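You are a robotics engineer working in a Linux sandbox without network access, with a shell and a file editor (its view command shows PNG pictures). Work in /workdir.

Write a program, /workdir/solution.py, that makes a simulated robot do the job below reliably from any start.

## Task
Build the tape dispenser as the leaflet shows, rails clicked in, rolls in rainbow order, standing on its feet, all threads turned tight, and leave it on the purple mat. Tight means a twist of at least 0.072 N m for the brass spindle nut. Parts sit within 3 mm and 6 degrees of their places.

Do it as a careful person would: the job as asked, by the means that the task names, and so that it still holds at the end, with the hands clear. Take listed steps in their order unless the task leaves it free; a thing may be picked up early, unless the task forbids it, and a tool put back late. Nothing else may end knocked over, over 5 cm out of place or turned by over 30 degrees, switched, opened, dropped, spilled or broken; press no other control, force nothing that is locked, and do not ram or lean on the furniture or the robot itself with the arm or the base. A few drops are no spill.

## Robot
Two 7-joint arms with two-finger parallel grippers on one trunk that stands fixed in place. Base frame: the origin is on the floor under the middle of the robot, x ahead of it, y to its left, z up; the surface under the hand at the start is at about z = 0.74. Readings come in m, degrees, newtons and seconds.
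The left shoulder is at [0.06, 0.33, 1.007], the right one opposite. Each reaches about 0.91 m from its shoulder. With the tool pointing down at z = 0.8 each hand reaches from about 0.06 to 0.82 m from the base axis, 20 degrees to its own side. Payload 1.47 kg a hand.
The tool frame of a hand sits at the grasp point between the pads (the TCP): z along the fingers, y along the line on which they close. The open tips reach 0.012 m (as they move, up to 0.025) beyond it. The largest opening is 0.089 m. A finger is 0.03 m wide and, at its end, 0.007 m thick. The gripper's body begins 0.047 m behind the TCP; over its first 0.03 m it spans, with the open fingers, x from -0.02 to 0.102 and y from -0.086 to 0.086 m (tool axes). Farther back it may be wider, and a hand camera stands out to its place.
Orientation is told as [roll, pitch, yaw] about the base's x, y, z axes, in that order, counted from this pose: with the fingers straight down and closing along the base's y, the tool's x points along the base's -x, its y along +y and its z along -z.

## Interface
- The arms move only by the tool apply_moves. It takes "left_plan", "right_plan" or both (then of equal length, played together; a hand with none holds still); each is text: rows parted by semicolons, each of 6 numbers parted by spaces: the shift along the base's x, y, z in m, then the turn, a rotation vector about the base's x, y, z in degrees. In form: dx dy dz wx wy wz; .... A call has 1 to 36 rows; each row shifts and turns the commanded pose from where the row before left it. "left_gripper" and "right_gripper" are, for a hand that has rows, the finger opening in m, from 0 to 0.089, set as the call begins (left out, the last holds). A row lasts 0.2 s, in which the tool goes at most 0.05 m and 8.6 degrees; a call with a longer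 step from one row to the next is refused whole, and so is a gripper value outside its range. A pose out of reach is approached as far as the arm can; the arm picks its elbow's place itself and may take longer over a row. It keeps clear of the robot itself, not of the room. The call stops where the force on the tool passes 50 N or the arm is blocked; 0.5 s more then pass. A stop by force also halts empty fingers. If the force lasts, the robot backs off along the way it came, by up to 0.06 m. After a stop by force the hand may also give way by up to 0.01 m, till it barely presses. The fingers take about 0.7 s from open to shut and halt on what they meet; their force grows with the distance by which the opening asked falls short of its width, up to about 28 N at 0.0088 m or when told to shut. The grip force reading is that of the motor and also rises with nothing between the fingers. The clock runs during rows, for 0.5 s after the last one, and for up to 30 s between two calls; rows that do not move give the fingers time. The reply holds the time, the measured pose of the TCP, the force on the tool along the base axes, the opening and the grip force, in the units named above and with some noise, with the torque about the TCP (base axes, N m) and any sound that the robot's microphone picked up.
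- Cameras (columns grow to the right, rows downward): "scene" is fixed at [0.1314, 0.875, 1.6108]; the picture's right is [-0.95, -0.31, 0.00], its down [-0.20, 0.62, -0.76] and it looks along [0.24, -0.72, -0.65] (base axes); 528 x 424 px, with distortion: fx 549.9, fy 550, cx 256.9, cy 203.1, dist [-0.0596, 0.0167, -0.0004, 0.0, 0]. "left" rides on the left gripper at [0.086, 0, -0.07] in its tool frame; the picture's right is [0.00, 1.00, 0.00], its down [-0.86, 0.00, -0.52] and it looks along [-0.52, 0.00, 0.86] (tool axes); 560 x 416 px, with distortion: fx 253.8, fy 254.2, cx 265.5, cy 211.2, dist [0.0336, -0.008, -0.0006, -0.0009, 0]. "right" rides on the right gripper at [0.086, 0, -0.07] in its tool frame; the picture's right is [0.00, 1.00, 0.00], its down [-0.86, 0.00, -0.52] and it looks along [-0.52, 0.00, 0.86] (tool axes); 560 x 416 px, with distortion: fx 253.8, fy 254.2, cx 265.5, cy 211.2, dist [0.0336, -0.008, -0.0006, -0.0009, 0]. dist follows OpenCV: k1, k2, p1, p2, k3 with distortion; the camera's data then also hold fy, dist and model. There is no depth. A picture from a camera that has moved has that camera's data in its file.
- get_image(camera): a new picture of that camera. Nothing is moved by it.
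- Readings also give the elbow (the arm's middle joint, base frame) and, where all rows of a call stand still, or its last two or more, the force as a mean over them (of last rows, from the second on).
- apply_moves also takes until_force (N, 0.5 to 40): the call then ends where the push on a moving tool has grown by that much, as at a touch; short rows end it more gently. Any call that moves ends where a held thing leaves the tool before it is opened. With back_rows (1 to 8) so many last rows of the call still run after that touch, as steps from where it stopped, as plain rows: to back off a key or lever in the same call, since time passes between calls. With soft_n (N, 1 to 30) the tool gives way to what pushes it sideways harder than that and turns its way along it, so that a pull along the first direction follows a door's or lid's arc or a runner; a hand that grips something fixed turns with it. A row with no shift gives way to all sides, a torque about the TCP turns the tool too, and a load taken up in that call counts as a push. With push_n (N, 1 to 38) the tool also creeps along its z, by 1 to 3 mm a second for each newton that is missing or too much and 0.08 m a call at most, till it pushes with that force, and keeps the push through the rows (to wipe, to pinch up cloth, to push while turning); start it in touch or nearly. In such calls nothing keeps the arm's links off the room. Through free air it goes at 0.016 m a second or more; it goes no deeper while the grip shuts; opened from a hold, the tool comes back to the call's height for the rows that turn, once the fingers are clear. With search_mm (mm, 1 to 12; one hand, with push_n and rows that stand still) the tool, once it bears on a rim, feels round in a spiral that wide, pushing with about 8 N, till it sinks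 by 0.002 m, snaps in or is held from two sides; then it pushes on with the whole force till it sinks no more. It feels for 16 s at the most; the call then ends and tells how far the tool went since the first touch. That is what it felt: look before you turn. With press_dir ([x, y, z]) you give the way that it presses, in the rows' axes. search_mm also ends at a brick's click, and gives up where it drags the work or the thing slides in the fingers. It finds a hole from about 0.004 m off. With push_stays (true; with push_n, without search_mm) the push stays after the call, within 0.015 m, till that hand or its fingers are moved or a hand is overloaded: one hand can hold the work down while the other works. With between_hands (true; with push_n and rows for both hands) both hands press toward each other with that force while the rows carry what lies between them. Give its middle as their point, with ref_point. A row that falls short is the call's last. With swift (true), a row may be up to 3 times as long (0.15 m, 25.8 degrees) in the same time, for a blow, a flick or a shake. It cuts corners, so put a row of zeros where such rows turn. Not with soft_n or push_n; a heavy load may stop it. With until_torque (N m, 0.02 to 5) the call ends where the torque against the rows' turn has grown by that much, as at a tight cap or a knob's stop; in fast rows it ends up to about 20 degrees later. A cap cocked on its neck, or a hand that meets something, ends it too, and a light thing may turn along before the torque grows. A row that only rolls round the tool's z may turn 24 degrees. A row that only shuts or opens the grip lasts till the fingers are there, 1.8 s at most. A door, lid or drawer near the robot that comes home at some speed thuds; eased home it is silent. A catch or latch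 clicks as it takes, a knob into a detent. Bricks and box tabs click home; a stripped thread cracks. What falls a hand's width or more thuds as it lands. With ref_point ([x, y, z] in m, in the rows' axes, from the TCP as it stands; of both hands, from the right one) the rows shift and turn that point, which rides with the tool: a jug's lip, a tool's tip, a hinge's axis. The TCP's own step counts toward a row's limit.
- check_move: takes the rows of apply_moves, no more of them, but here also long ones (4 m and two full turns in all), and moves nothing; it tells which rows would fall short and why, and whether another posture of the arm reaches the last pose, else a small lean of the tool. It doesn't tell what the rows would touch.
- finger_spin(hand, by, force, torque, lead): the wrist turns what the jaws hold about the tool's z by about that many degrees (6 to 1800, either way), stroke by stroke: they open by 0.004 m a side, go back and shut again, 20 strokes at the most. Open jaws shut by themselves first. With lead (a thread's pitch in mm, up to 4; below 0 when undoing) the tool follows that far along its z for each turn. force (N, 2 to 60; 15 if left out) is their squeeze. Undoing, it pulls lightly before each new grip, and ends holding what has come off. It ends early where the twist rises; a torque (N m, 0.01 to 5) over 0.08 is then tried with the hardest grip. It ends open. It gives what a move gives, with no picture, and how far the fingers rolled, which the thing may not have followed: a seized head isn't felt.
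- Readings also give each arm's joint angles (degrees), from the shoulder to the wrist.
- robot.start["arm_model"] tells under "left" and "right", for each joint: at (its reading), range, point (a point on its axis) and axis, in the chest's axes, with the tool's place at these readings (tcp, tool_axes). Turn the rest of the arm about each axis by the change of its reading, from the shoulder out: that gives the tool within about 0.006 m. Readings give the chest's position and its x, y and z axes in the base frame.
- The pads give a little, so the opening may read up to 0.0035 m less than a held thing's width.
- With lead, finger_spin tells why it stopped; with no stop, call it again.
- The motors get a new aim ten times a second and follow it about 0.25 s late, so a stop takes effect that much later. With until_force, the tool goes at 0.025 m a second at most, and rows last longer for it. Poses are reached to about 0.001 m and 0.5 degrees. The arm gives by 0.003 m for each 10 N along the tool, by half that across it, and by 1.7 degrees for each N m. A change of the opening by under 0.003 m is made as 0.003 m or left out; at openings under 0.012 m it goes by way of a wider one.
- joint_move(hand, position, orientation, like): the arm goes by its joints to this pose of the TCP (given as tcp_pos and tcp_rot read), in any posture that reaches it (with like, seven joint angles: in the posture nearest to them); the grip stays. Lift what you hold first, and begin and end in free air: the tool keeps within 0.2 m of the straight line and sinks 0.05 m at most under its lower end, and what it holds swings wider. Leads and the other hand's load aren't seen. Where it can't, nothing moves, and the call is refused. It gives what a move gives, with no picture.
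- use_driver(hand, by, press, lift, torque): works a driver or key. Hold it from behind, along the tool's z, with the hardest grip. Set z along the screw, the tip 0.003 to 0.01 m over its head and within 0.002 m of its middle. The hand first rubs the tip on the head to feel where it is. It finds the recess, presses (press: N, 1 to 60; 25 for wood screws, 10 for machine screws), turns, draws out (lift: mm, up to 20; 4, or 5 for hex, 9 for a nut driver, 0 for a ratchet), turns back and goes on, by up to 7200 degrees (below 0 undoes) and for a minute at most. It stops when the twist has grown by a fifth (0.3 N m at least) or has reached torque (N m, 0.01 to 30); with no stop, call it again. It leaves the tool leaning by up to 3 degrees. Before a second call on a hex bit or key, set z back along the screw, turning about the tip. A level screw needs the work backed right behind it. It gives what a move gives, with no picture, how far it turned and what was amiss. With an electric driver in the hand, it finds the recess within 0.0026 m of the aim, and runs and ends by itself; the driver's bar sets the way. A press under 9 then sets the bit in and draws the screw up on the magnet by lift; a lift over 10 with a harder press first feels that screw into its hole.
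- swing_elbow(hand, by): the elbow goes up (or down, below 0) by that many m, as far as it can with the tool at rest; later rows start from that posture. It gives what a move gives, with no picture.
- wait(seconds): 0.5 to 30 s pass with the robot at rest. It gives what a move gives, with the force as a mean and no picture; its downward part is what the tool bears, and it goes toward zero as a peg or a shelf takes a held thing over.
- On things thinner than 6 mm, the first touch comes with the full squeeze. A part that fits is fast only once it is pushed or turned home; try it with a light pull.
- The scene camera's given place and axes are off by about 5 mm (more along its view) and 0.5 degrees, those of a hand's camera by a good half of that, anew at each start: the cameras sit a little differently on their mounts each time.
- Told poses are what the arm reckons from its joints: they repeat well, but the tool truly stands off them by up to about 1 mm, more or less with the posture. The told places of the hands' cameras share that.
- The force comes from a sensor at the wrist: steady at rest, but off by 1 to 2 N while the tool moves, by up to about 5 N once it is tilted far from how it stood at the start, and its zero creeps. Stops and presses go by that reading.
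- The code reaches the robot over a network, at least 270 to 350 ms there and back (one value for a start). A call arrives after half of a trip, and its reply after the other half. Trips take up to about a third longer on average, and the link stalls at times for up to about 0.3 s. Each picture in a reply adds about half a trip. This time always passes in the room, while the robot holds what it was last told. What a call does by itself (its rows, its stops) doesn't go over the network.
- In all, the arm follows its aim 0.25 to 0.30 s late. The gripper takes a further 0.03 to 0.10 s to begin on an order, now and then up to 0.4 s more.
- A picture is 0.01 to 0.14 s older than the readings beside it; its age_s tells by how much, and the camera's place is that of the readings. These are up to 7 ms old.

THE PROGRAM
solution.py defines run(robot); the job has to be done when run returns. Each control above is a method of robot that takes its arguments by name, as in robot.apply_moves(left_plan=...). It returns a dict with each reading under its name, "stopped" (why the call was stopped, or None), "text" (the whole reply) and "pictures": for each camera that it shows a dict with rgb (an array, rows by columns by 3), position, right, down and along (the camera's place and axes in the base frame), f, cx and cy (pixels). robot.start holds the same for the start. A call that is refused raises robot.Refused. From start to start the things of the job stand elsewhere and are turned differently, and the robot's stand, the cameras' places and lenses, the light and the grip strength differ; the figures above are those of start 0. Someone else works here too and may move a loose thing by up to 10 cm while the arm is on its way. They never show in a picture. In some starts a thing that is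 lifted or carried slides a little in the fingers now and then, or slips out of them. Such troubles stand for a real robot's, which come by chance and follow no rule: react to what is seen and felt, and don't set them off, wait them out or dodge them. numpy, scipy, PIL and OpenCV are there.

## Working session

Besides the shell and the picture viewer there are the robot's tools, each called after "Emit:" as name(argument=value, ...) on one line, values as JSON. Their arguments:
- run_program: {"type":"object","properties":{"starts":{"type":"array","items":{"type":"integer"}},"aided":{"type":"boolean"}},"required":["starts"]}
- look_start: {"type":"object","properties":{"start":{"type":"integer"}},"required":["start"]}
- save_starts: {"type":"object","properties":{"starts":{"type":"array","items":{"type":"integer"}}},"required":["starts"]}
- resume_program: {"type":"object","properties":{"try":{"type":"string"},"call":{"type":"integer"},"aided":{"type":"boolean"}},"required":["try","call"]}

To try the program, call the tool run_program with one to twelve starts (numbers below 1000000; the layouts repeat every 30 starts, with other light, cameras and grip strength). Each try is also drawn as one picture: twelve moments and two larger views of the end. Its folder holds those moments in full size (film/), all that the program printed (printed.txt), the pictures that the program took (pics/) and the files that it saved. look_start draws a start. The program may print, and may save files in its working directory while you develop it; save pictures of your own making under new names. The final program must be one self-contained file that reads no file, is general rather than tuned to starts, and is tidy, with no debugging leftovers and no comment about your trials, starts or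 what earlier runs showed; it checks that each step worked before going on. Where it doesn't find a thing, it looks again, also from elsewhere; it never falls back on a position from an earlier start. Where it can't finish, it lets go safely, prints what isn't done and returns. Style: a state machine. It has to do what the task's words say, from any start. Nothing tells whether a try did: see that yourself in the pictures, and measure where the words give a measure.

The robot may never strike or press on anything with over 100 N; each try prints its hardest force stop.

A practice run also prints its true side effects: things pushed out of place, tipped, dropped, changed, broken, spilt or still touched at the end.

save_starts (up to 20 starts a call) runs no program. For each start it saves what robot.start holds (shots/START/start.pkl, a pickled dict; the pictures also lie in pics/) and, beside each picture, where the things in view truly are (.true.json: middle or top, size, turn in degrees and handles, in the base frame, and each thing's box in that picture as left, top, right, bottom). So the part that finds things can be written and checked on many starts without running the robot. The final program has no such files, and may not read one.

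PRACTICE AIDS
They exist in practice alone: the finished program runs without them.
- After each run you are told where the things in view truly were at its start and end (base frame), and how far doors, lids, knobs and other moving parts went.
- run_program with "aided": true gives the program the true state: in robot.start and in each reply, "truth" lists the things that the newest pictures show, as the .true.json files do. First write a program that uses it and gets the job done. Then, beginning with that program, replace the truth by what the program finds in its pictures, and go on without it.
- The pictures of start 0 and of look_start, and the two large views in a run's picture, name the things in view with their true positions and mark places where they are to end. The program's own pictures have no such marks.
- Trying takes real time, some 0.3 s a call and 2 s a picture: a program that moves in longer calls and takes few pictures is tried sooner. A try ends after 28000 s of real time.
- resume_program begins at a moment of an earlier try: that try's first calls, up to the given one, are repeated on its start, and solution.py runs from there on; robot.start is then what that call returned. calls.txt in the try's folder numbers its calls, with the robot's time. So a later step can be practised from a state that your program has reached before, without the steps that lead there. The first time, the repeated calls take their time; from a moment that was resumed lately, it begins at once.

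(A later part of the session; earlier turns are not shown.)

```bash
cd /workdir && ls -la && ls src dev runs && wc -l src/*.py && cat build.sh
```

```text
total 104
drwxr-xr-x  8 agent agent  4096 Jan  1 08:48 .
drwxr-xr-x 22 root  root   4096 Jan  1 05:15 ..
-rwxr-xr-x  1 agent agent   390 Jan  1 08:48 build.sh
drwxr-xr-x  2 agent agent  4096 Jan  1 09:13 dev
drwxr-xr-x  2 agent agent  4096 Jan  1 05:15 pics
drwxr-xr-x 11 agent agent  4096 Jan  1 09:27 runs
drwxr-xr-x 32 agent agent  4096 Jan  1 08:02 shots
-rw-r--r--  1 agent agent 59119 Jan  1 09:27 solution.py
drwxr-xr-x  2 agent agent  4096 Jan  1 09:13 src
drwxr-xr-x  3 agent agent  4096 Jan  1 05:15 start0
-rw-r--r--  1 agent agent   611 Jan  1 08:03 tab.py
dev:
_state.py
cam.py
dv.py
e1.py
e2.py
e3.py
e4.py
e5.py
e6.py
fit.py
geo_fit.py
kin.py
lib0.py
lib1.py
mkstate.py
model0.py
pv.py
trace.py

runs:
003_start0
004_start0
005_start0
006_start0
007_start0
008_start0
009_start0
010_start0
011_start0

src:
a_geometry.py
b_shapes.py
c_vision.py
d_search.py
e_arm.py
f_table.py
g_task.py
   91 src/a_geometry.py
  153 src/b_shapes.py
  265 src/c_vision.py
   64 src/d_search.py
  157 src/e_arm.py
   67 src/f_table.py
  318 src/g_task.py
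 1115 total
#!/bin/bash
# build.sh [dev [extra files]] : concatenates src into solution.py
cd /workdir
python - "$@" <<'P'
import glob,sys
s="\n\n\n".join(open(f).read().strip("\n") for f in sorted(glob.glob("src/[a-z]_*.py")))+"\n"
if sys.argv[1:]:
    s+=open("dev/trace.py").read()
    for f in sys.argv[2:]: s+="\n"+open(f).read()
open("solution.py","w").write(s)
compile(s,"solution.py","exec")
P
```

```bash
cd /workdir && cat src/a_geometry.py src/b_shapes.py
```

```text
"""Builds the washi tape dispenser with a two-armed robot.

The work is a state machine that follows the leaflet: rails, rolls, end plate, nut, and
then the dispenser is turned onto its feet. Parts are found in the hand cameras' pictures
by fitting their outlines. Lengths are in metres and angles in degrees unless noted.
"""
import copy

import cv2
import numpy as np
from scipy.ndimage import gaussian_filter1d
from scipy.spatial import ConvexHull
from scipy.spatial.transform import Rotation

# ----------------------------------------------------------------------------- geometry

EX, EY, EZ = np.eye(3)
TOOL_DOWN = np.diag([-1.0, 1.0, -1.0])


def vec(*values):
    return np.array(values, float)


def norm(v):
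    return np.linalg.norm(v, axis=-1)


def unit(v):
    return v / (norm(v)[..., None] + 1e-12)


def turn(rotvec):
    """Rotation matrix of a rotation vector in degrees."""
    return cv2.Rodrigues(np.radians(np.asarray(rotvec, float)))[0]


def rotvec_of(R):
    return Rotation.from_matrix(R).as_rotvec(degrees=True)


def wrap(angle, period=360.0):
    return (angle + period / 2) % period - period / 2


def bearing(v):
    return float(np.degrees(np.arctan2(v[1], v[0])))


def angle_between(a, b):
    return float(np.degrees(np.arccos(np.clip(unit(a) @ unit(b), -1, 1))))


def tool_axes(side, lean=0.0):
    """The tool pointing down with its camera at the bearing side, fingers leaning that way."""
    return turn(EZ * (side + 180)) @ TOOL_DOWN @ turn(EY * lean)


class Pose:
    """A rigid placement. pose @ pose composes, pose(points) maps points out of the frame."""

    def __init__(self, p=(0, 0, 0), R=np.eye(3)):
        self.p, self.R = np.array(p, float), np.array(R, float)

    def __call__(self, points):
        return np.asarray(points, float) @ self.R.T + self.p

    def __matmul__(self, other):
        return Pose(self(other.p), self.R @ other.R)

    def inverse(self):
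        return Pose(-self.p @ self.R, self.R.T)

    def shifted(self, shift):
        return Pose(self.p + shift, self.R)

    def raised(self, height):
        return self.shifted(EZ * height)

    def turned(self, rotvec, pivot=None):
        R, pivot = turn(rotvec), self.p if pivot is None else pivot
        return Pose(pivot + R @ (self.p - pivot), R @ self.R)

    @property
    def axis(self):
        return self.R[:, 2]

    @property
    def yaw(self):
        return bearing(self.R[:, 0])


# ------------------------------------------------------------------------------- shapes

MAT_TOP = 0.752
PLATE_THICK = 0.012
RAIL_HOLES = (vec(0.033, -0.015, 0), vec(-0.033, -0.015, 0))
FOOT_EDGE, HEAD_EDGE = -0.030, 0.024
SPINDLE_SHOULDER, SPINDLE_TOP = 0.120, 0.141
RAIL_LENGTH, RAIL_SEAT, RAIL_PITCH = 0.126, 0.004, 0.056
BLOCK_TOP = 0.036
ROLL_RADIUS, ROLL_HEIGHT = 0.020, 0.015
NUT_HEIGHT = 0.014
RAINBOW = ("red", "orange", "yellow", "green", "teal", "blue", "purple")

# Middle and half width of hue, and least saturation, in a picture balanced on the mat.
COLOURS = {
    "red": (354, 15, 0.30), "orange": (26, 11, 0.36), "yellow": (51, 13, 0.26),
    "green": (112, 32, 0.18), "teal": (178, 22, 0.20), "blue": (226, 20, 0.28),
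    "purple": (272, 20, 0.30), "wood": (14, 19, 0.17), "brass": (41, 17, 0.40),
}


def ring(radius, z, at=(0.0, 0.0), n=36):
    a = np.arange(n) * 2 * np.pi / n
    return np.c_[at[0] + radius * np.cos(a), at[1] + radius * np.sin(a), np.full(n, z)]


def rounded(corners, radius):
    """A convex polygon with its corners rounded."""
    corners, points = np.array(corners, float), []
    for i, corner in enumerate(corners):
        a, b = unit(corners[i - 1] - corner), unit(corners[(i + 1) % len(corners)] - corner)
        half = np.arccos(a @ b) / 2
        middle = corner + unit(a + b) * radius / np.sin(half)
        first, last = (corner + d * radius / np.tan(half) - middle for d in (a, b))
        points += [middle + radius * unit(first + (last - first) * t) for t in np.linspace(0, 1, 5)]
    return np.array(points)


class Solid:
    """A convex piece of a thing. A flat one is a mark on a face, such as a hole's rim."""

    def __init__(self, vertices, colour=None, flat=False):
        self.vertices, self.colour, self.flat = np.array(vertices, float), colour, flat
        if not flat:
            self.planes = np.unique(np.round(ConvexHull(self.vertices).equations, 6), axis=0)

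    def crossing(self, eye, points):
        """Whether the rays from eye (at 0) through points (at 1) meet the solid, and where."""
        gap = self.planes[:, :3] @ eye + self.planes[:, 3] + 1e-4
        rate = (points - eye) @ self.planes[:, :3].T
        t = -gap / np.where(np.abs(rate) < 1e-12, 1e-12, rate)
        enter = np.where(rate < 0, t, -np.inf).max(1)
        leave = np.where(rate >= 0, t, np.inf).min(1)
        return (enter < leave) & (leave > 0), enter

    def moved(self, pose):
        return Solid(pose(self.vertices), self.colour, self.flat)


def lathe(profile, colour=None, at=(0.0, 0.0)):
    return Solid(np.vstack([ring(r, z, at) for r, z in profile]), colour)


def disc(radius, z, colour=None, at=(0.0, 0.0)):
    return Solid(ring(radius, z, at), colour, flat=True)


def prism(outline, low, high, colour=None):
    return Solid(np.vstack([np.c_[outline, np.full(len(outline), z)] for z in (low, high)]), colour)


def box(xs, ys, zs, colour=None):
    return Solid([(x, y, z) for x in xs for y in ys for z in zs], colour)


def placed(shape, pose):
    return [solid.moved(pose) for solid in shape]


PLATE_OUTLINE = rounded([(-0.050, FOOT_EDGE), (0.050, FOOT_EDGE), (0.046, -0.006), (0.018, HEAD_EDGE),
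                         (-0.018, HEAD_EDGE), (-0.046, -0.006)], 0.0047)
SIDE = [prism(PLATE_OUTLINE, 0, PLATE_THICK, "wood")] + [disc(0.0052, PLATE_THICK, "hole", h) for h in RAIL_HOLES]
END_PLATE = SIDE + [disc(0.0059, PLATE_THICK, "hole")]
FRAME = SIDE + [lathe([(0.0115, PLATE_THICK), (0.0115, 0.1167), (0.010, 0.1185)], "wood"),
                lathe([(0.005, 0.1185), (0.005, 0.1306), (0.004, 0.1316)], "wood"),
                lathe([(0.003, 0.1316), (0.003, SPINDLE_TOP - 0.001), (0.002, SPINDLE_TOP)], "brass")]
RAIL = [lathe([(0.006, 0.008), (0.006, 0.116)]),
        lathe([(0.004, 0.116), (0.004, 0.123), (0.0026, RAIL_LENGTH)]),
        lathe([(0.003, 0.0), (0.004, 0.002), (0.004, 0.008)])]
BLOCK = [box((-0.015, 0.015), (-0.05, 0.05), (0, BLOCK_TOP), "wood")]
NUT = [lathe([(0.0108, 0), (0.0108, NUT_HEIGHT - 0.0008), (0.010, NUT_HEIGHT)], "brass")]
ROLLS = {colour: [lathe([(ROLL_RADIUS, 0), (ROLL_RADIUS, ROLL_HEIGHT)], colour), disc(0.0133, ROLL_HEIGHT)]
         for colour in RAINBOW + ("dark",)}

FULL_OPEN = 0.089


def tip_reach(opening):
    """How far the finger tips lie beyond the TCP: the fingers swing on links."""
    return 0.055 * np.sqrt(1 - (opening / 0.110 - 0.149) ** 2) - 0.0290


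def fingers(opening):
    """The fingers in the tool's frame, and the links that carry them."""
    tip, blades, links = tip_reach(opening), [], []
    root = tip - 0.040
    pad = rounded([(-0.0149, root), (0.0149, root), (0.0149, tip - 0.0015), (-0.0149, tip - 0.0015)], 0.0032)
    back = rounded([(-0.0156, root), (0.0156, root), (0.0156, tip), (-0.0156, tip)], 0.004)
    for sign in (-1, 1):
        def across(*depths):
            return [sign * (opening / 2 + d) for d in depths]
        blades += [Solid([(x, y, z) for x, z in pad for y in across(0.0002, 0.0022)], "dark"),
                   Solid([(x, y, z) for x, z in back for y in across(0.0022, 0.0075)], "dark"),
                   box((-0.0062, 0.0062), across(0.0022, 0.0154), (root, tip - 0.0106), "dark")]
        knuckle = [(y, z) for y in across(0.002, 0.030) for z in (tip - 0.051, tip - 0.039)]
        pivots = [(sign * y, -0.065) for y in (0.005, 0.075)]
        links.append(Solid([(x, y, z) for x in (-0.018, 0.018) for y, z in knuckle + pivots]))
    return blades, links

BODY = [box((-0.038, 0.038), (-0.086, 0.086), (-0.15, -0.060)), box((-0.020, 0.102), (-0.045, 0.045), (-0.11, -0.047)),
        lathe([(0.055, -0.30), (0.055, -0.15)])]


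def gripper(opening):
    return sum(fingers(opening), BODY)


def cloud(shape, spacing=0.005):
    """Points along the edges of a shape's pieces, for telling how near it comes to the hand."""
    points = []
    for solid in shape:
        if not solid.flat:
            for triangle in solid.vertices[ConvexHull(solid.vertices).simplices]:
                for a, b in zip(triangle, np.roll(triangle, 1, 0)):
                    points.append(np.linspace(a, b, 2 + int(norm(b - a) / spacing)))
    points = np.vstack(points)
    return points[np.unique(np.round(points / spacing), axis=0, return_index=True)[1]]


def clearance(solids, pose, points):
    """The least distance from the solids, placed at the pose, to the points (0.1 at most)."""
    local, least = pose.inverse()(points), 0.1
    for solid in solids:
        if not solid.flat:
            near = local[((local > solid.vertices.min(0) - least) & (local < solid.vertices.max(0) + least)).all(1)]
            if len(near):
                least = min(least, (near @ solid.planes[:, :3].T + solid.planes[:, 3]).max(1).min())
    return least


def lowest(solids, pose):
    return min(pose(solid.vertices)[:, 2].min() for solid in solids)
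```

```bash
cd /workdir && cat src/c_vision.py
```

```text
# ------------------------------------------------------------------------------- vision

MAT_COLOUR = vec(0.78, 0.70, 0.84)


class View:
    """One picture of a hand's camera, which sits at mount in the frame of the tool."""

    def __init__(self, picture, tool, opening, mount):
        self.tool, self.opening, self.mount = tool, opening, mount
        self.focal = vec(picture["f"], picture.get("fy", picture["f"]))
        self.centre = vec(picture["cx"], picture["cy"])
        self.dist = np.array(picture.get("dist", np.zeros(5)), float)
        rgb = picture["rgb"].astype(np.float32) / 255
        self.size = vec(rgb.shape[1], rgb.shape[0])
        self.light = rgb ** 2.2
        smooth = cv2.GaussianBlur(rgb, (0, 0), 0.8)
        r, g, b = cv2.split(smooth)
        lilac = (b > 1.02 * g) & (b < 1.4 * g) & (r > 0.97 * g) & (r < 1.3 * g) & (g > 0.3) & (b < 0.99)
        lilac[int(0.9 * len(lilac)):] = False
        mat = np.median(smooth[lilac], 0) if lilac.mean() > 0.02 else MAT_COLOUR
        self.hue, self.saturation, self.value = cv2.split(
            cv2.cvtColor((smooth * MAT_COLOUR / mat).astype(np.float32), cv2.COLOR_RGB2HSV))
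        self.masks = {}
        self.free = self.unhidden(sum(fingers(opening), []))

    @property
    def camera(self):
        return self.tool @ self.mount

    def unhidden(self, solids):
        """The pixels that neither these solids of the tool nor the gripper's body cover."""
        body = box((-0.03, 0.036), (-0.04, 0.04), (-0.066, -0.060))
        hidden = np.zeros(self.hue.shape, np.uint8)
        for solid in solids + [body]:
            cv2.fillConvexPoly(hidden, cv2.convexHull(self.project(self.tool(solid.vertices)).round().astype(np.int32)), 1)
        hidden = cv2.dilate(hidden, np.ones((7, 7)))
        hidden[:4] = hidden[:, :4] = hidden[:, -4:] = hidden[int(0.92 * len(hidden)):] = 1
        return hidden == 0

    def without(self, solids):
        """The same view with the pixels left out that these solids of the tool cover."""
        view = copy.copy(self)
        view.free = self.free & self.unhidden(solids)
        return view

    def project(self, points, camera=None):
        camera = camera or self.camera
        c = (points - camera.p) @ camera.R
        depth = np.maximum(c[..., 2], 1e-3)
        x, y = np.clip(c[..., 0] / depth, -1.8, 1.8), np.clip(c[..., 1] / depth, -1.8, 1.8)
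        k1, k2, p1, p2, k3 = self.dist
        r2 = x * x + y * y
        gain = 1 + r2 * (k1 + r2 * (k2 + r2 * k3))
        u = x * gain + 2 * p1 * x * y + p2 * (r2 + 2 * x * x)
        v = y * gain + p1 * (r2 + 2 * y * y) + 2 * p2 * x * y
        return np.stack([u, v], -1) * self.focal + self.centre

    def on_level(self, pixels, z):
        """Where the rays of these pixels meet the height z."""
        K = np.array([[self.focal[0], 0, self.centre[0]], [0, self.focal[1], self.centre[1]], [0, 0, 1]])
        xy = cv2.undistortPoints(np.asarray(pixels, float).reshape(-1, 1, 2), K, self.dist).reshape(-1, 2)
        camera = self.camera
        rays = np.c_[xy, np.ones(len(xy))] @ camera.R.T
        return camera.p + rays * ((z - camera.p[2]) / np.minimum(rays[:, 2], -1e-3))[:, None]

    def at(self, image, pixels):
        index = np.clip(np.round(pixels), 0, self.size - 1).astype(int)
        return image[index[..., 1], index[..., 0]]

    def mask(self, colour):
        if colour not in self.masks:
            if colour == "dark":
                mask = (self.value < 0.33) & (self.saturation * self.value < 0.09)
            elif colour == "mat":
                mask = (np.abs(wrap(self.hue - 280)) < 50) & (self.saturation < 0.28) & (self.saturation > 0.06)
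                mask &= self.value > 0.3
            else:
                hue, spread, saturation = COLOURS[colour]
                mask = (np.abs(wrap(self.hue - hue)) < spread) & (self.saturation > saturation) & (self.value > 0.1)
                mask &= self.saturation * self.value > (0.12 if colour in RAINBOW else 0.05)
            self.masks[colour] = mask.astype(np.float32)
        return self.masks[colour]

    def mat_area(self):
        """The pixels within the mat's outline."""
        if "area" not in self.masks:
            mat = cv2.morphologyEx((self.mask("mat") * self.free).astype(np.uint8), cv2.MORPH_OPEN, np.ones((9, 9)))
            _, labels, stats, _ = cv2.connectedComponentsWithStats(mat)
            sizes = stats[:, cv2.CC_STAT_AREA] * (np.arange(len(stats)) > 0)
            points = cv2.findNonZero((sizes[labels] > max(0.2 * sizes.max(), 2000)).astype(np.uint8))
            self.masks["area"] = np.zeros_like(mat)
            if points is not None:
                cv2.fillConvexPoly(self.masks["area"], cv2.convexHull(points), 1)
        return self.masks["area"]

    def share(self, colour, points):
        """The share of these points, among those in sight, that show the colour (None: unseen)."""
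        pixels = self.project(points)
        seen = self.at(self.free, pixels)
        return float(self.at(self.mask(colour), pixels)[seen].mean()) if seen.mean() > 0.3 else None

    def outline(self, shape, pose, around=(), free=None):
        """Points on the shape's visible outline: in its frame, as pixels, their normals, colours."""
        camera, found = self.camera, []
        eye = pose.inverse()(camera.p)
        for solid in shape:
            local = (camera.inverse() @ pose)(solid.vertices)
            if local[:, 2].min() < 0.015 or (solid.flat and not self.faces(solid, eye)):
                continue
            first = cv2.convexHull((1000 * local[:, :2] / local[:, 2:]).astype(np.float32), returnPoints=False)[:, 0]
            second = np.roll(first, -1)
            pixels = self.project(pose(solid.vertices))
            sides = pixels[second] - pixels[first]
            ends = np.r_[0, np.cumsum(norm(sides))]
            along = np.arange(1.0, ends[-1], max(2.0, ends[-1] / 150))
            i = np.searchsorted(ends, along) - 1
            part = ((along - ends[i]) / norm(sides)[i])[:, None]
            points = solid.vertices[first[i]] * (1 - part) + solid.vertices[second[i]] * part
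            pixels = self.project(pose(points))
            keep = self.at(self.free if free is None else free, pixels)
            for other in shape:
                if other is not solid and not other.flat:
                    met, enter = other.crossing(eye, points)
                    alike = other.colour == solid.colour
                    keep &= ~(met & (alike | (enter < 0.998)))
            for other in around:
                if not other.flat:
                    met, enter = other.crossing(camera.p, pose(points))
                    keep &= ~(met & (enter < 0.998))
            normals = unit(sides[i]) @ [[0, -1], [1, 0]]
            found.append((points[keep], pixels[keep], normals[keep], np.full(keep.sum(), str(solid.colour), "U8")))
        return [np.concatenate(column) for column in zip(*found)] if found else [np.zeros((0, 3))] * 4

    @staticmethod
    def faces(mark, eye):
        """Whether a flat mark, whose corners run anticlockwise, is seen from its front."""
        a, b, c = mark.vertices[:3]
        return np.cross(b - a, c - b) @ (eye - a) > 0

    def edges(self, pixels, normals, colours, reach):
        """The likeliest edge along each normal: its distance in pixels and its strength."""
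        step = 0.25 if reach < 4 else 0.5
        t = np.arange(-reach - 4, reach + 4.01, step)
        sideways = normals @ [[0, 1], [-1, 0]]
        grid = pixels[:, None] + normals[:, None] * t[None, :, None]

        def profile(image, offset=0.0):
            at = (grid + offset * sideways[:, None]).astype(np.float32)
            return cv2.remap(image, at[..., 0], at[..., 1], cv2.INTER_LINEAR, borderMode=cv2.BORDER_REPLICATE)

        light = sum(profile(self.light, offset) for offset in (-1, 0, 1)) / 3
        change = gaussian_filter1d(light, 0.7 / step, axis=1, order=1) / step
        level = gaussian_filter1d(light, 2.5 / step, axis=1) + 0.004
        shade = (change * unit(level)).sum(2)
        size = norm(change - 0.5 * shade[..., None] * unit(level))
        size = np.where((colours == "hole")[:, None], np.maximum(0.5 * shade, 0), size)
        peak = (size >= np.roll(size, 1, 1)) & (size > np.roll(size, -1, 1)) & (np.abs(t) <= reach)
        strength = size / norm(level) ** 0.55
        merit = np.minimum(strength, 0.08) * peak * np.exp(-0.5 * (t / reach) ** 2)
        merit[np.isin(colours, ("wood", "dark"))[:, None] & (change[..., 2] < 0.15 * norm(change))] *= 0.1
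        for colour in set(colours) - {"None", "hole"}:
            rows, shift = colours == colour, int((3.5 if colour == "wood" else 2.5) / step)
            inside = gaussian_filter1d(profile(self.mask(colour))[rows], 1 / step, axis=1)
            merit[rows] *= 0.2 + np.clip(np.roll(inside, shift, 1) - np.roll(inside, -shift, 1), 0, 1)
        rows, best = np.arange(len(pixels)), np.clip(merit.argmax(1), 1, len(t) - 2)
        a, b, c = (size[rows, best + k] for k in (-1, 0, 1))
        fine = np.clip((a - c) / (2 * (a - 2 * b + c) - 1e-12), -1, 1)
        return t[best] + step * fine, np.where(merit[rows, best] > 0, strength[rows, best], 0)


def spread(shift, tilt=0.0, yaw=0.0, height=None):
    """How far a fit may move a thing from its guess: x, y, z and turns about them."""
    return vec(shift, shift, shift if height is None else height, tilt, tilt, yaw)


ON_MAT = spread(0.02, yaw=20, height=0.0)
FIXED = spread(0.0)
MOUNT_SPREAD = spread(0.008, 0.3, 0.3)


class Match:
    """A fitted pose. support is the share of its visible outline that lies on edges."""

    def __init__(self, pose, support, count):
        self.pose, self.support, self.count = pose, support, count

    def good(self, support=0.6, count=25):
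        return self.support >= support and self.count >= count


def fit(views, shape, guess, freedom, reaches=(8, 5, 3, 2, 1.5), around=(), axes=np.eye(3), pivot=(0, 0, 0)):
    """Fit a shape's outline to the edges in the views. freedom counts in axes, about the shape's pivot."""
    pivot = guess(pivot)

    def pose_of(x):
        return guess.turned(axes @ (x[3:] * freedom[3:]), pivot).shifted(axes @ (x[:3] * freedom[:3]))

    def trace(x):
        return [(view,) + tuple(view.outline(shape, pose_of(x), around)) for view in views]

    x, support, count = settle(trace, lambda x, view, points: view.project(pose_of(x)(points)), freedom > 0, reaches)
    return Match(pose_of(x), support, count)


def settle(trace, project, active, reaches):
    """Move the unknowns x, each of prior spread 1, until the traced outlines lie on edges."""
    x, support, count = np.zeros(len(active)), 0.0, 0
    steps = np.eye(len(x))[active] * 1e-3
    for reach in reaches:
        errors, slopes, strengths = [], [], []
        for view, points, pixels, normals, colours in trace(x):
            if len(points):
                distance, strength = view.edges(pixels, normals, colours, reach)
                errors.append(distance)
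                strengths.append(strength)
                moves = [((project(x + s, view, points) - pixels) * normals).sum(1) / 1e-3 for s in steps]
                slopes.append(np.array(moves).reshape(len(steps), len(points)).T)
        if not errors:
            return x, 0.0, 0
        error, J, strength = np.concatenate(errors), np.vstack(slopes), np.concatenate(strengths)
        trust, move = np.clip(strength / 0.025, 0, 1) ** 2, np.zeros(len(steps))
        for width in np.geomspace(reach, max(reach / 5, 0.35), 6):
            weight = trust / (1 + ((error - J @ move) / width) ** 2) ** 2 / max(width, 1.0) ** 2
            move = np.linalg.solve((J.T * weight) @ J + np.eye(len(steps)), J.T @ (weight * error) - x[active])
        x[active] += move
        support, count = float(np.mean((np.abs(error - J @ move) < 0.8) & (strength > 0.008))), len(error)
    return x, support, count


def calibrate(views, shape=None, guess=None):
    """Find where the views' camera sits on the tool: from the fingers and, if given, a thing on the mat."""
    mount = views[0].mount
    freedom = np.r_[MOUNT_SPREAD, FIXED if shape is None else spread(0.01, yaw=5, height=0.003)]

    def mount_of(x):
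        return mount @ Pose(x[:3] * freedom[:3], turn(x[3:6] * freedom[3:6]))

    def pose_of(x):
        return guess.turned(x[9:] * freedom[9:]).shifted(x[6:9] * freedom[6:9])

    def trace(x):
        traces = []
        for view in views:
            view.mount = mount_of(x)
            blades, links = fingers(view.opening)
            points, *rest = view.outline(blades, view.tool, free=view.unhidden(links))
            traces.append((view, np.c_[view.tool(points), np.zeros(len(points))], *rest))
            if shape is not None:
                points, *rest = view.outline(shape, pose_of(x))
                traces.append((view, np.c_[points, np.ones(len(points))], *rest))
        return traces

    def project(x, view, points):
        world = pose_of(x)(points[:, :3]) if points[0, 3] else points[:, :3]
        return view.project(world, view.tool @ mount_of(x))

    reaches = (24, 16, 10, 6, 4, 2.5, 1.5, 1.5) if shape is None else (4, 2.5, 1.5, 1.5)
    x, support, count = settle(trace, project, freedom > 0, reaches)
    for view in views:
        view.mount = mount_of(x)
        view.free = view.unhidden(sum(fingers(view.opening), []))
    return Match(mount_of(x), support, count), None if shape is None else pose_of(x)
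```

```bash
cd /workdir && cat src/d_search.py src/e_arm.py src/f_table.py
```

```text
# ------------------------------------------------------------------------------- search


def template(view, shape, pose, colour):
    """Weights that favour the colour inside the shape and none around it, and their corner pixel."""
    hulls = [(s, cv2.convexHull(view.project(pose(s.vertices)).astype(np.float32))[:, 0]) for s in shape]
    corners = np.vstack([hull for _, hull in hulls])
    low = np.floor(corners.min(0)).astype(int) - 6
    width, height = np.minimum(np.ceil(corners.max(0)).astype(int) + 7 - low, 700)
    whole, coloured = np.zeros((2, height, width), np.uint8)
    for solid, hull in hulls:
        polygon = np.round((hull - low) * 16).astype(np.int32)
        cv2.fillConvexPoly(whole, polygon, 1, shift=4)
        cv2.fillConvexPoly(coloured, polygon, int(solid.colour == colour), shift=4)
    coloured = cv2.erode(coloured, np.ones((3, 3)))
    rim = cv2.dilate(whole, np.ones((11, 11))) - cv2.dilate(whole, np.ones((3, 3)))
    return (coloured / max(coloured.sum(), 1) - rim / max(rim.sum(), 1)).astype(np.float32), low


def likeness(view, shape, pose, colour, roam=0):
    """How well the colour fills the shape (1 at best) if it may roam by so many pixels, and its shift."""
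    weights, low = template(view, shape, pose, colour)
    size = np.array(weights.shape[::-1]) + 2 * roam
    evidence = ((view.mask(colour) - 0.5) * view.free).astype(np.float32)
    window = cv2.warpAffine(evidence, np.c_[np.eye(2), roam - low], tuple(int(n) for n in size))
    _, best, _, place = cv2.minMaxLoc(cv2.matchTemplate(window, weights, cv2.TM_CCORR))
    return best, np.array(place) - roam


def blobs(view, colour):
    """The middles, in pixels, of the patches of a colour on and at the mat."""
    mask = cv2.morphologyEx((view.mask(colour) * view.free * view.mat_area()).astype(np.uint8), cv2.MORPH_OPEN,
                            np.ones((2, 2)))
    _, _, stats, middles = cv2.connectedComponentsWithStats(mask)
    order = np.argsort(-stats[1:, cv2.CC_STAT_AREA])[:10] + 1
    return [middles[i] for i in order if stats[i, cv2.CC_STAT_AREA] >= 25]


def search(view, shape, colour, rests, allowed=lambda pose: True):
    """Find a shape that lies on the mat in one of the rest poses. Gives a Match or None."""
    middle = np.mean([solid.vertices.mean(0) for solid in shape if solid.colour == colour][:2], 0)
    guesses = []
    for blob in blobs(view, colour):
        tried = []
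        for rest in rests:
            level = MAT_TOP + rest(middle)[2]
            start = view.on_level(blob, level)[0]
            pose = rest.shifted(start - rest(middle))
            score, shift = likeness(view, shape, pose, colour, roam=24)
            tried.append((score, pose.shifted(view.on_level(blob + shift, level)[0] - start)))
        guesses += sorted(tried, key=lambda guess: -guess[0])[:2]
    best, best_score = None, 0.0
    for score, pose in sorted(guesses, key=lambda guess: -guess[0])[:6]:
        if score > 0.4 and allowed(pose):
            match = fit([view], shape, pose, ON_MAT)
            score = likeness(view, shape, match.pose, colour)[0]
            if score > 0.65 and match.good(0.6, 15) and score + match.support > best_score:
                best, best_score = match, score + match.support
                best.score = score
    return best


def yaws(step, span=360):
    return [Pose(R=turn(EZ * yaw)) for yaw in range(0, span, step)]
# --------------------------------------------------------------------------------- arms

CAMERA_MOUNT = Pose((0.086, 0, -0.07), turn(EY * -31.1) @ turn(EZ * 90))


class Setback(Exception):
    """A step did not work and has to be tried again."""


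class Kinematics:
    """One arm's chain of joints, from the model that the robot tells."""

    def __init__(self, model, chest):
        self.at, self.limits = np.array(model["at"]), np.array(model["range"])
        self.points, self.axes = chest(model["point"]), unit(np.array(model["axis"])) @ chest.R.T
        self.tool = chest @ Pose(model["tcp"], Rotation.from_matrix(np.array(model["tool_axes"]).T).as_matrix())
        self.shoulder = self.points[0]
        self.sense = np.sign(self.axes[0, 2])

    def forward(self, angles):
        link, points, axes = Pose(), [], []
        for axis, point, change in zip(self.axes, self.points, angles - self.at):
            points.append(link(point))
            axes.append(link.R @ axis)
            link = link @ Pose().turned(axis * change, point)
        return link @ self.tool, np.array(points), np.array(axes)

    def heading(self, pose):
        return bearing(pose.p - self.shoulder)

    def solve(self, pose):
        """Joint angles for a pose with the elbow straight up, or None where that is not easy to reach."""
        angles, free = vec(self.sense * self.heading(pose), 10, 0, 120, 0, 50, 0), [0, 1, 3, 4, 5, 6]
        for _ in range(40):
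            tool, points, axes = self.forward(angles)
            error = np.r_[pose.p - tool.p, 0.3 * np.radians(rotvec_of(pose.R @ tool.R.T))]
            if norm(error) < 5e-4:
                angles[6] = wrap(angles[6])
                inside = (angles > self.limits[:, 0] + 12) & (angles < self.limits[:, 1] - 12)
                return angles if inside.all() and angles[3] > 48 and abs(angles[6]) < 150 else None
            J = np.hstack([np.cross(axes, tool.p - points), 0.3 * axes])[free].T
            step = np.degrees(np.linalg.solve(J.T @ J + 1e-4 * np.eye(6), J.T @ error))
            angles[free] += step * min(1.0, 30 / np.abs(step).max())
        return None


class Link:
    """The line to the robot. It keeps the latest readings and the sounds heard."""

    def __init__(self, robot):
        self.robot, self.readings, self.sounds = robot, robot.start, ""

    def call(self, control, **arguments):
        try:
            self.readings = getattr(self.robot, control)(**arguments)
        except self.robot.Refused as refusal:
            raise Setback(f"the robot refused a move: {refusal}")
        self.sounds += " ".join(line for line in self.readings["text"].splitlines() if line.startswith("heard"))
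        return self.readings["stopped"]


class Arm:
    def __init__(self, link, hand):
        self.link, self.hand, start = link, hand, link.robot.start
        chest = Pose(start["chest position"], np.array(start["chest axes"]).T)
        self.kinematics = Kinematics(start["arm_model"][hand], chest)
        self.rest = Pose(self.kinematics.shoulder * (1, 1.3, 0) + (0.24, 0, 1.0), tool_axes(0))
        self.mount = CAMERA_MOUNT
        self.load = self.grip = None
        self.target = self.pose

    def reading(self, name):
        return np.array(self.link.readings[f"{self.hand}_{name}"])

    @property
    def pose(self):
        return Pose(self.reading("tcp_pos"),
                    Rotation.from_euler("xyz", self.reading("tcp_rot"), degrees=True).as_matrix() @ TOOL_DOWN)

    @property
    def width(self):
        return float(self.reading("width"))

    def reaches(self, *poses):
        return all(self.kinematics.solve(pose) is not None for pose in poses)

    def distance(self, point):
        return norm((point - self.kinematics.shoulder)[:2])

    def view(self, picture):
        return View(picture, self.pose, self.width, self.mount)

    def look(self):
        return self.view(self.link.robot.get_image(camera=self.hand)["pictures"][self.hand])

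    def play(self, poses, opening=None, **options):
        """Command one row for each pose. Gives why the rows were stopped, or None."""
        if opening is not None:
            options[f"{self.hand}_gripper"] = float(opening)
        for first in range(0, len(poses), 36):
            chain = [self.target] + poses[first:first + 36]
            rows = [np.r_[b.p - a.p, rotvec_of(b.R @ a.R.T)] for a, b in zip(chain, chain[1:])]
            plan = ";".join(" ".join(f"{value:.6f}" for value in row) for row in rows)
            stopped = self.link.call("apply_moves", **{f"{self.hand}_plan": plan}, **options)
            self.target = chain[-1]
            if stopped:
                way, off = unit(chain[-1].p - chain[0].p), self.pose.p - chain[-1].p
                on_line = norm(off - way * (way @ off)) < 0.003 and norm(rotvec_of(self.pose.R @ chain[-1].R.T)) < 1.5
                self.target = chain[-1].shifted(way * (way @ off)) if on_line else self.pose
                return stopped
        return None

    def go(self, *goals, step=0.03, opening=None, still=1, **options):
        """Go straight through the goals, by at most step in a row."""
        poses = [self.target]
        for goal in goals:
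            last = poses[-1]
            shift, rotation = goal.p - last.p, rotvec_of(goal.R @ last.R.T)
            count = int(max(1, np.ceil(norm(shift) / step - 1e-6), np.ceil(norm(rotation) / 8.3)))
            poses += [last.turned(rotation * t).shifted(shift * t) for t in np.arange(1, count + 1) / count]
        return self.play(poses[1:] + poses[-1:] * still, opening, **options)

    def feel(self, goal, force, step=0.002):
        """Go slowly to the goal. Tells whether the tool met something on the way."""
        return self.go(goal, step=step, still=0, until_force=force) is not None

    def aim(self, goal, point):
        """Bring a point that rides with the tool closely to where the goal puts it."""
        self.go(goal, step=0.015)
        for _ in range(2):
            miss = (goal(point) - self.pose(point)) * (1, 1, 0)
            if norm(miss) > 0.0008:
                self.target = self.target.shifted(-0.6 * miss)
                self.go(goal)

    def set_jaws(self, opening):
        self.play([self.target] * 4, opening)

    def jump(self, pose):
        """Go by the joints, which also brings the elbow up."""
        angles = Rotation.from_matrix(pose.R @ TOOL_DOWN).as_euler("xyz", degrees=True)
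        self.link.call("joint_move", hand=self.hand, position=pose.p.tolist(), orientation=angles.tolist(),
                       like=self.kinematics.solve(pose).tolist())
        self.target = pose

    def line(self, goal, step):
        """Poses from here to the goal, rolling the way that keeps the wrist within its range."""
        start, angles = self.target, self.kinematics.solve(goal)
        swing = unit(np.cross(start.axis, goal.axis)) * angle_between(start.axis, goal.axis)
        roll = rotvec_of((turn(swing) @ start.R).T @ goal.R)[2]
        if angles is not None:
            expected = (self.kinematics.sense * (angles[6] - self.reading("joint angles")[6])
                        - self.kinematics.heading(goal) + self.kinematics.heading(start))
            roll = expected + wrap(roll - expected)
        count = int(max(1, np.ceil(norm(goal.p - start.p) / step), np.ceil(np.hypot(roll, norm(swing)) / 8)))
        return [Pose(start.p + (goal.p - start.p) * t, turn(swing * t) @ start.R @ turn(EZ * roll * t))
                for t in np.linspace(0, 1, count + 1)]
# ---------------------------------------------------------------------------- the table


class Part:
    """A thing on the mat. Its pose is None until it has been seen; seat is its place in the frame."""

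    def __init__(self, name, shape, colour, rests=(Pose(),)):
        self.name, self.shape, self.colour, self.rests = name, shape, colour, rests
        self.points = cloud(shape)
        self.pose = self.seat = None


class Table:
    """What is known of the mat and of the things on it."""

    def __init__(self):
        self.frame = Part("frame", FRAME, "wood", yaws(20))
        self.plate = Part("end plate", END_PLATE, "wood", yaws(20))
        self.block = Part("rail block", BLOCK, "wood", yaws(20, 180))
        self.nut = Part("nut", NUT, "brass")
        self.rolls = [Part(f"{colour} roll", ROLLS[colour], colour) for colour in RAINBOW]
        self.spare = Part("black roll", ROLLS["dark"], "dark")
        self.rails = [Part(f"{name} rail", RAIL, None) for name in ("first", "second")]
        self.sought = [self.frame, self.block] + self.rolls + [self.plate, self.nut, self.spare]
        self.parts = self.sought + self.rails
        self.mat = np.zeros((0, 2), np.float32)

    @property
    def fitted(self):
        return [part for part in self.parts if part.seat is not None]

    def set_frame(self, pose):
        self.frame.pose = pose
        for part in self.fitted:
            part.pose = pose @ part.seat

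    def obstacles(self, *but):
        return np.vstack([part.pose(part.points) for part in self.parts if part.pose is not None and part not in but]
                         + [np.zeros((0, 3))])

    def note_mat(self, view):
        pixels = cv2.findNonZero(view.mat_area())
        if pixels is not None:
            corners = view.on_level(cv2.convexHull(pixels), MAT_TOP)[:, :2].astype(np.float32)
            self.mat = cv2.convexHull(np.vstack([self.mat, corners]))[:, 0]

    def inside_mat(self, point):
        """How far a point lies within the mat's edge."""
        return cv2.pointPolygonTest(self.mat, (float(point[0]), float(point[1])), True)

    def spot(self, view, part):
        """Look for a loose part in a view, and note where it is."""
        others = [other.pose.p for other in self.sought if other is not part and other.pose is not None
                  and other.colour in ("wood", "yellow") and part.colour in ("wood", "orange", "brass")]
        match = search(view, part.shape, part.colour, part.rests,
                       lambda pose: all(norm((pose.p - p)[:2]) > 0.025 for p in others))
        if match:
            part.pose = match.pose
        return match is not None

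    def spot_frame(self, views):
        """Measure the frame anew, with what has been put on it."""
        around = sum((placed(part.shape, part.pose) for part in self.fitted), [])
        match = fit(views, FRAME, self.frame.pose, ON_MAT, around=around)
        if match.good(0.7, 40):
            self.set_frame(match.pose)
        return match.good(0.7, 40)
```

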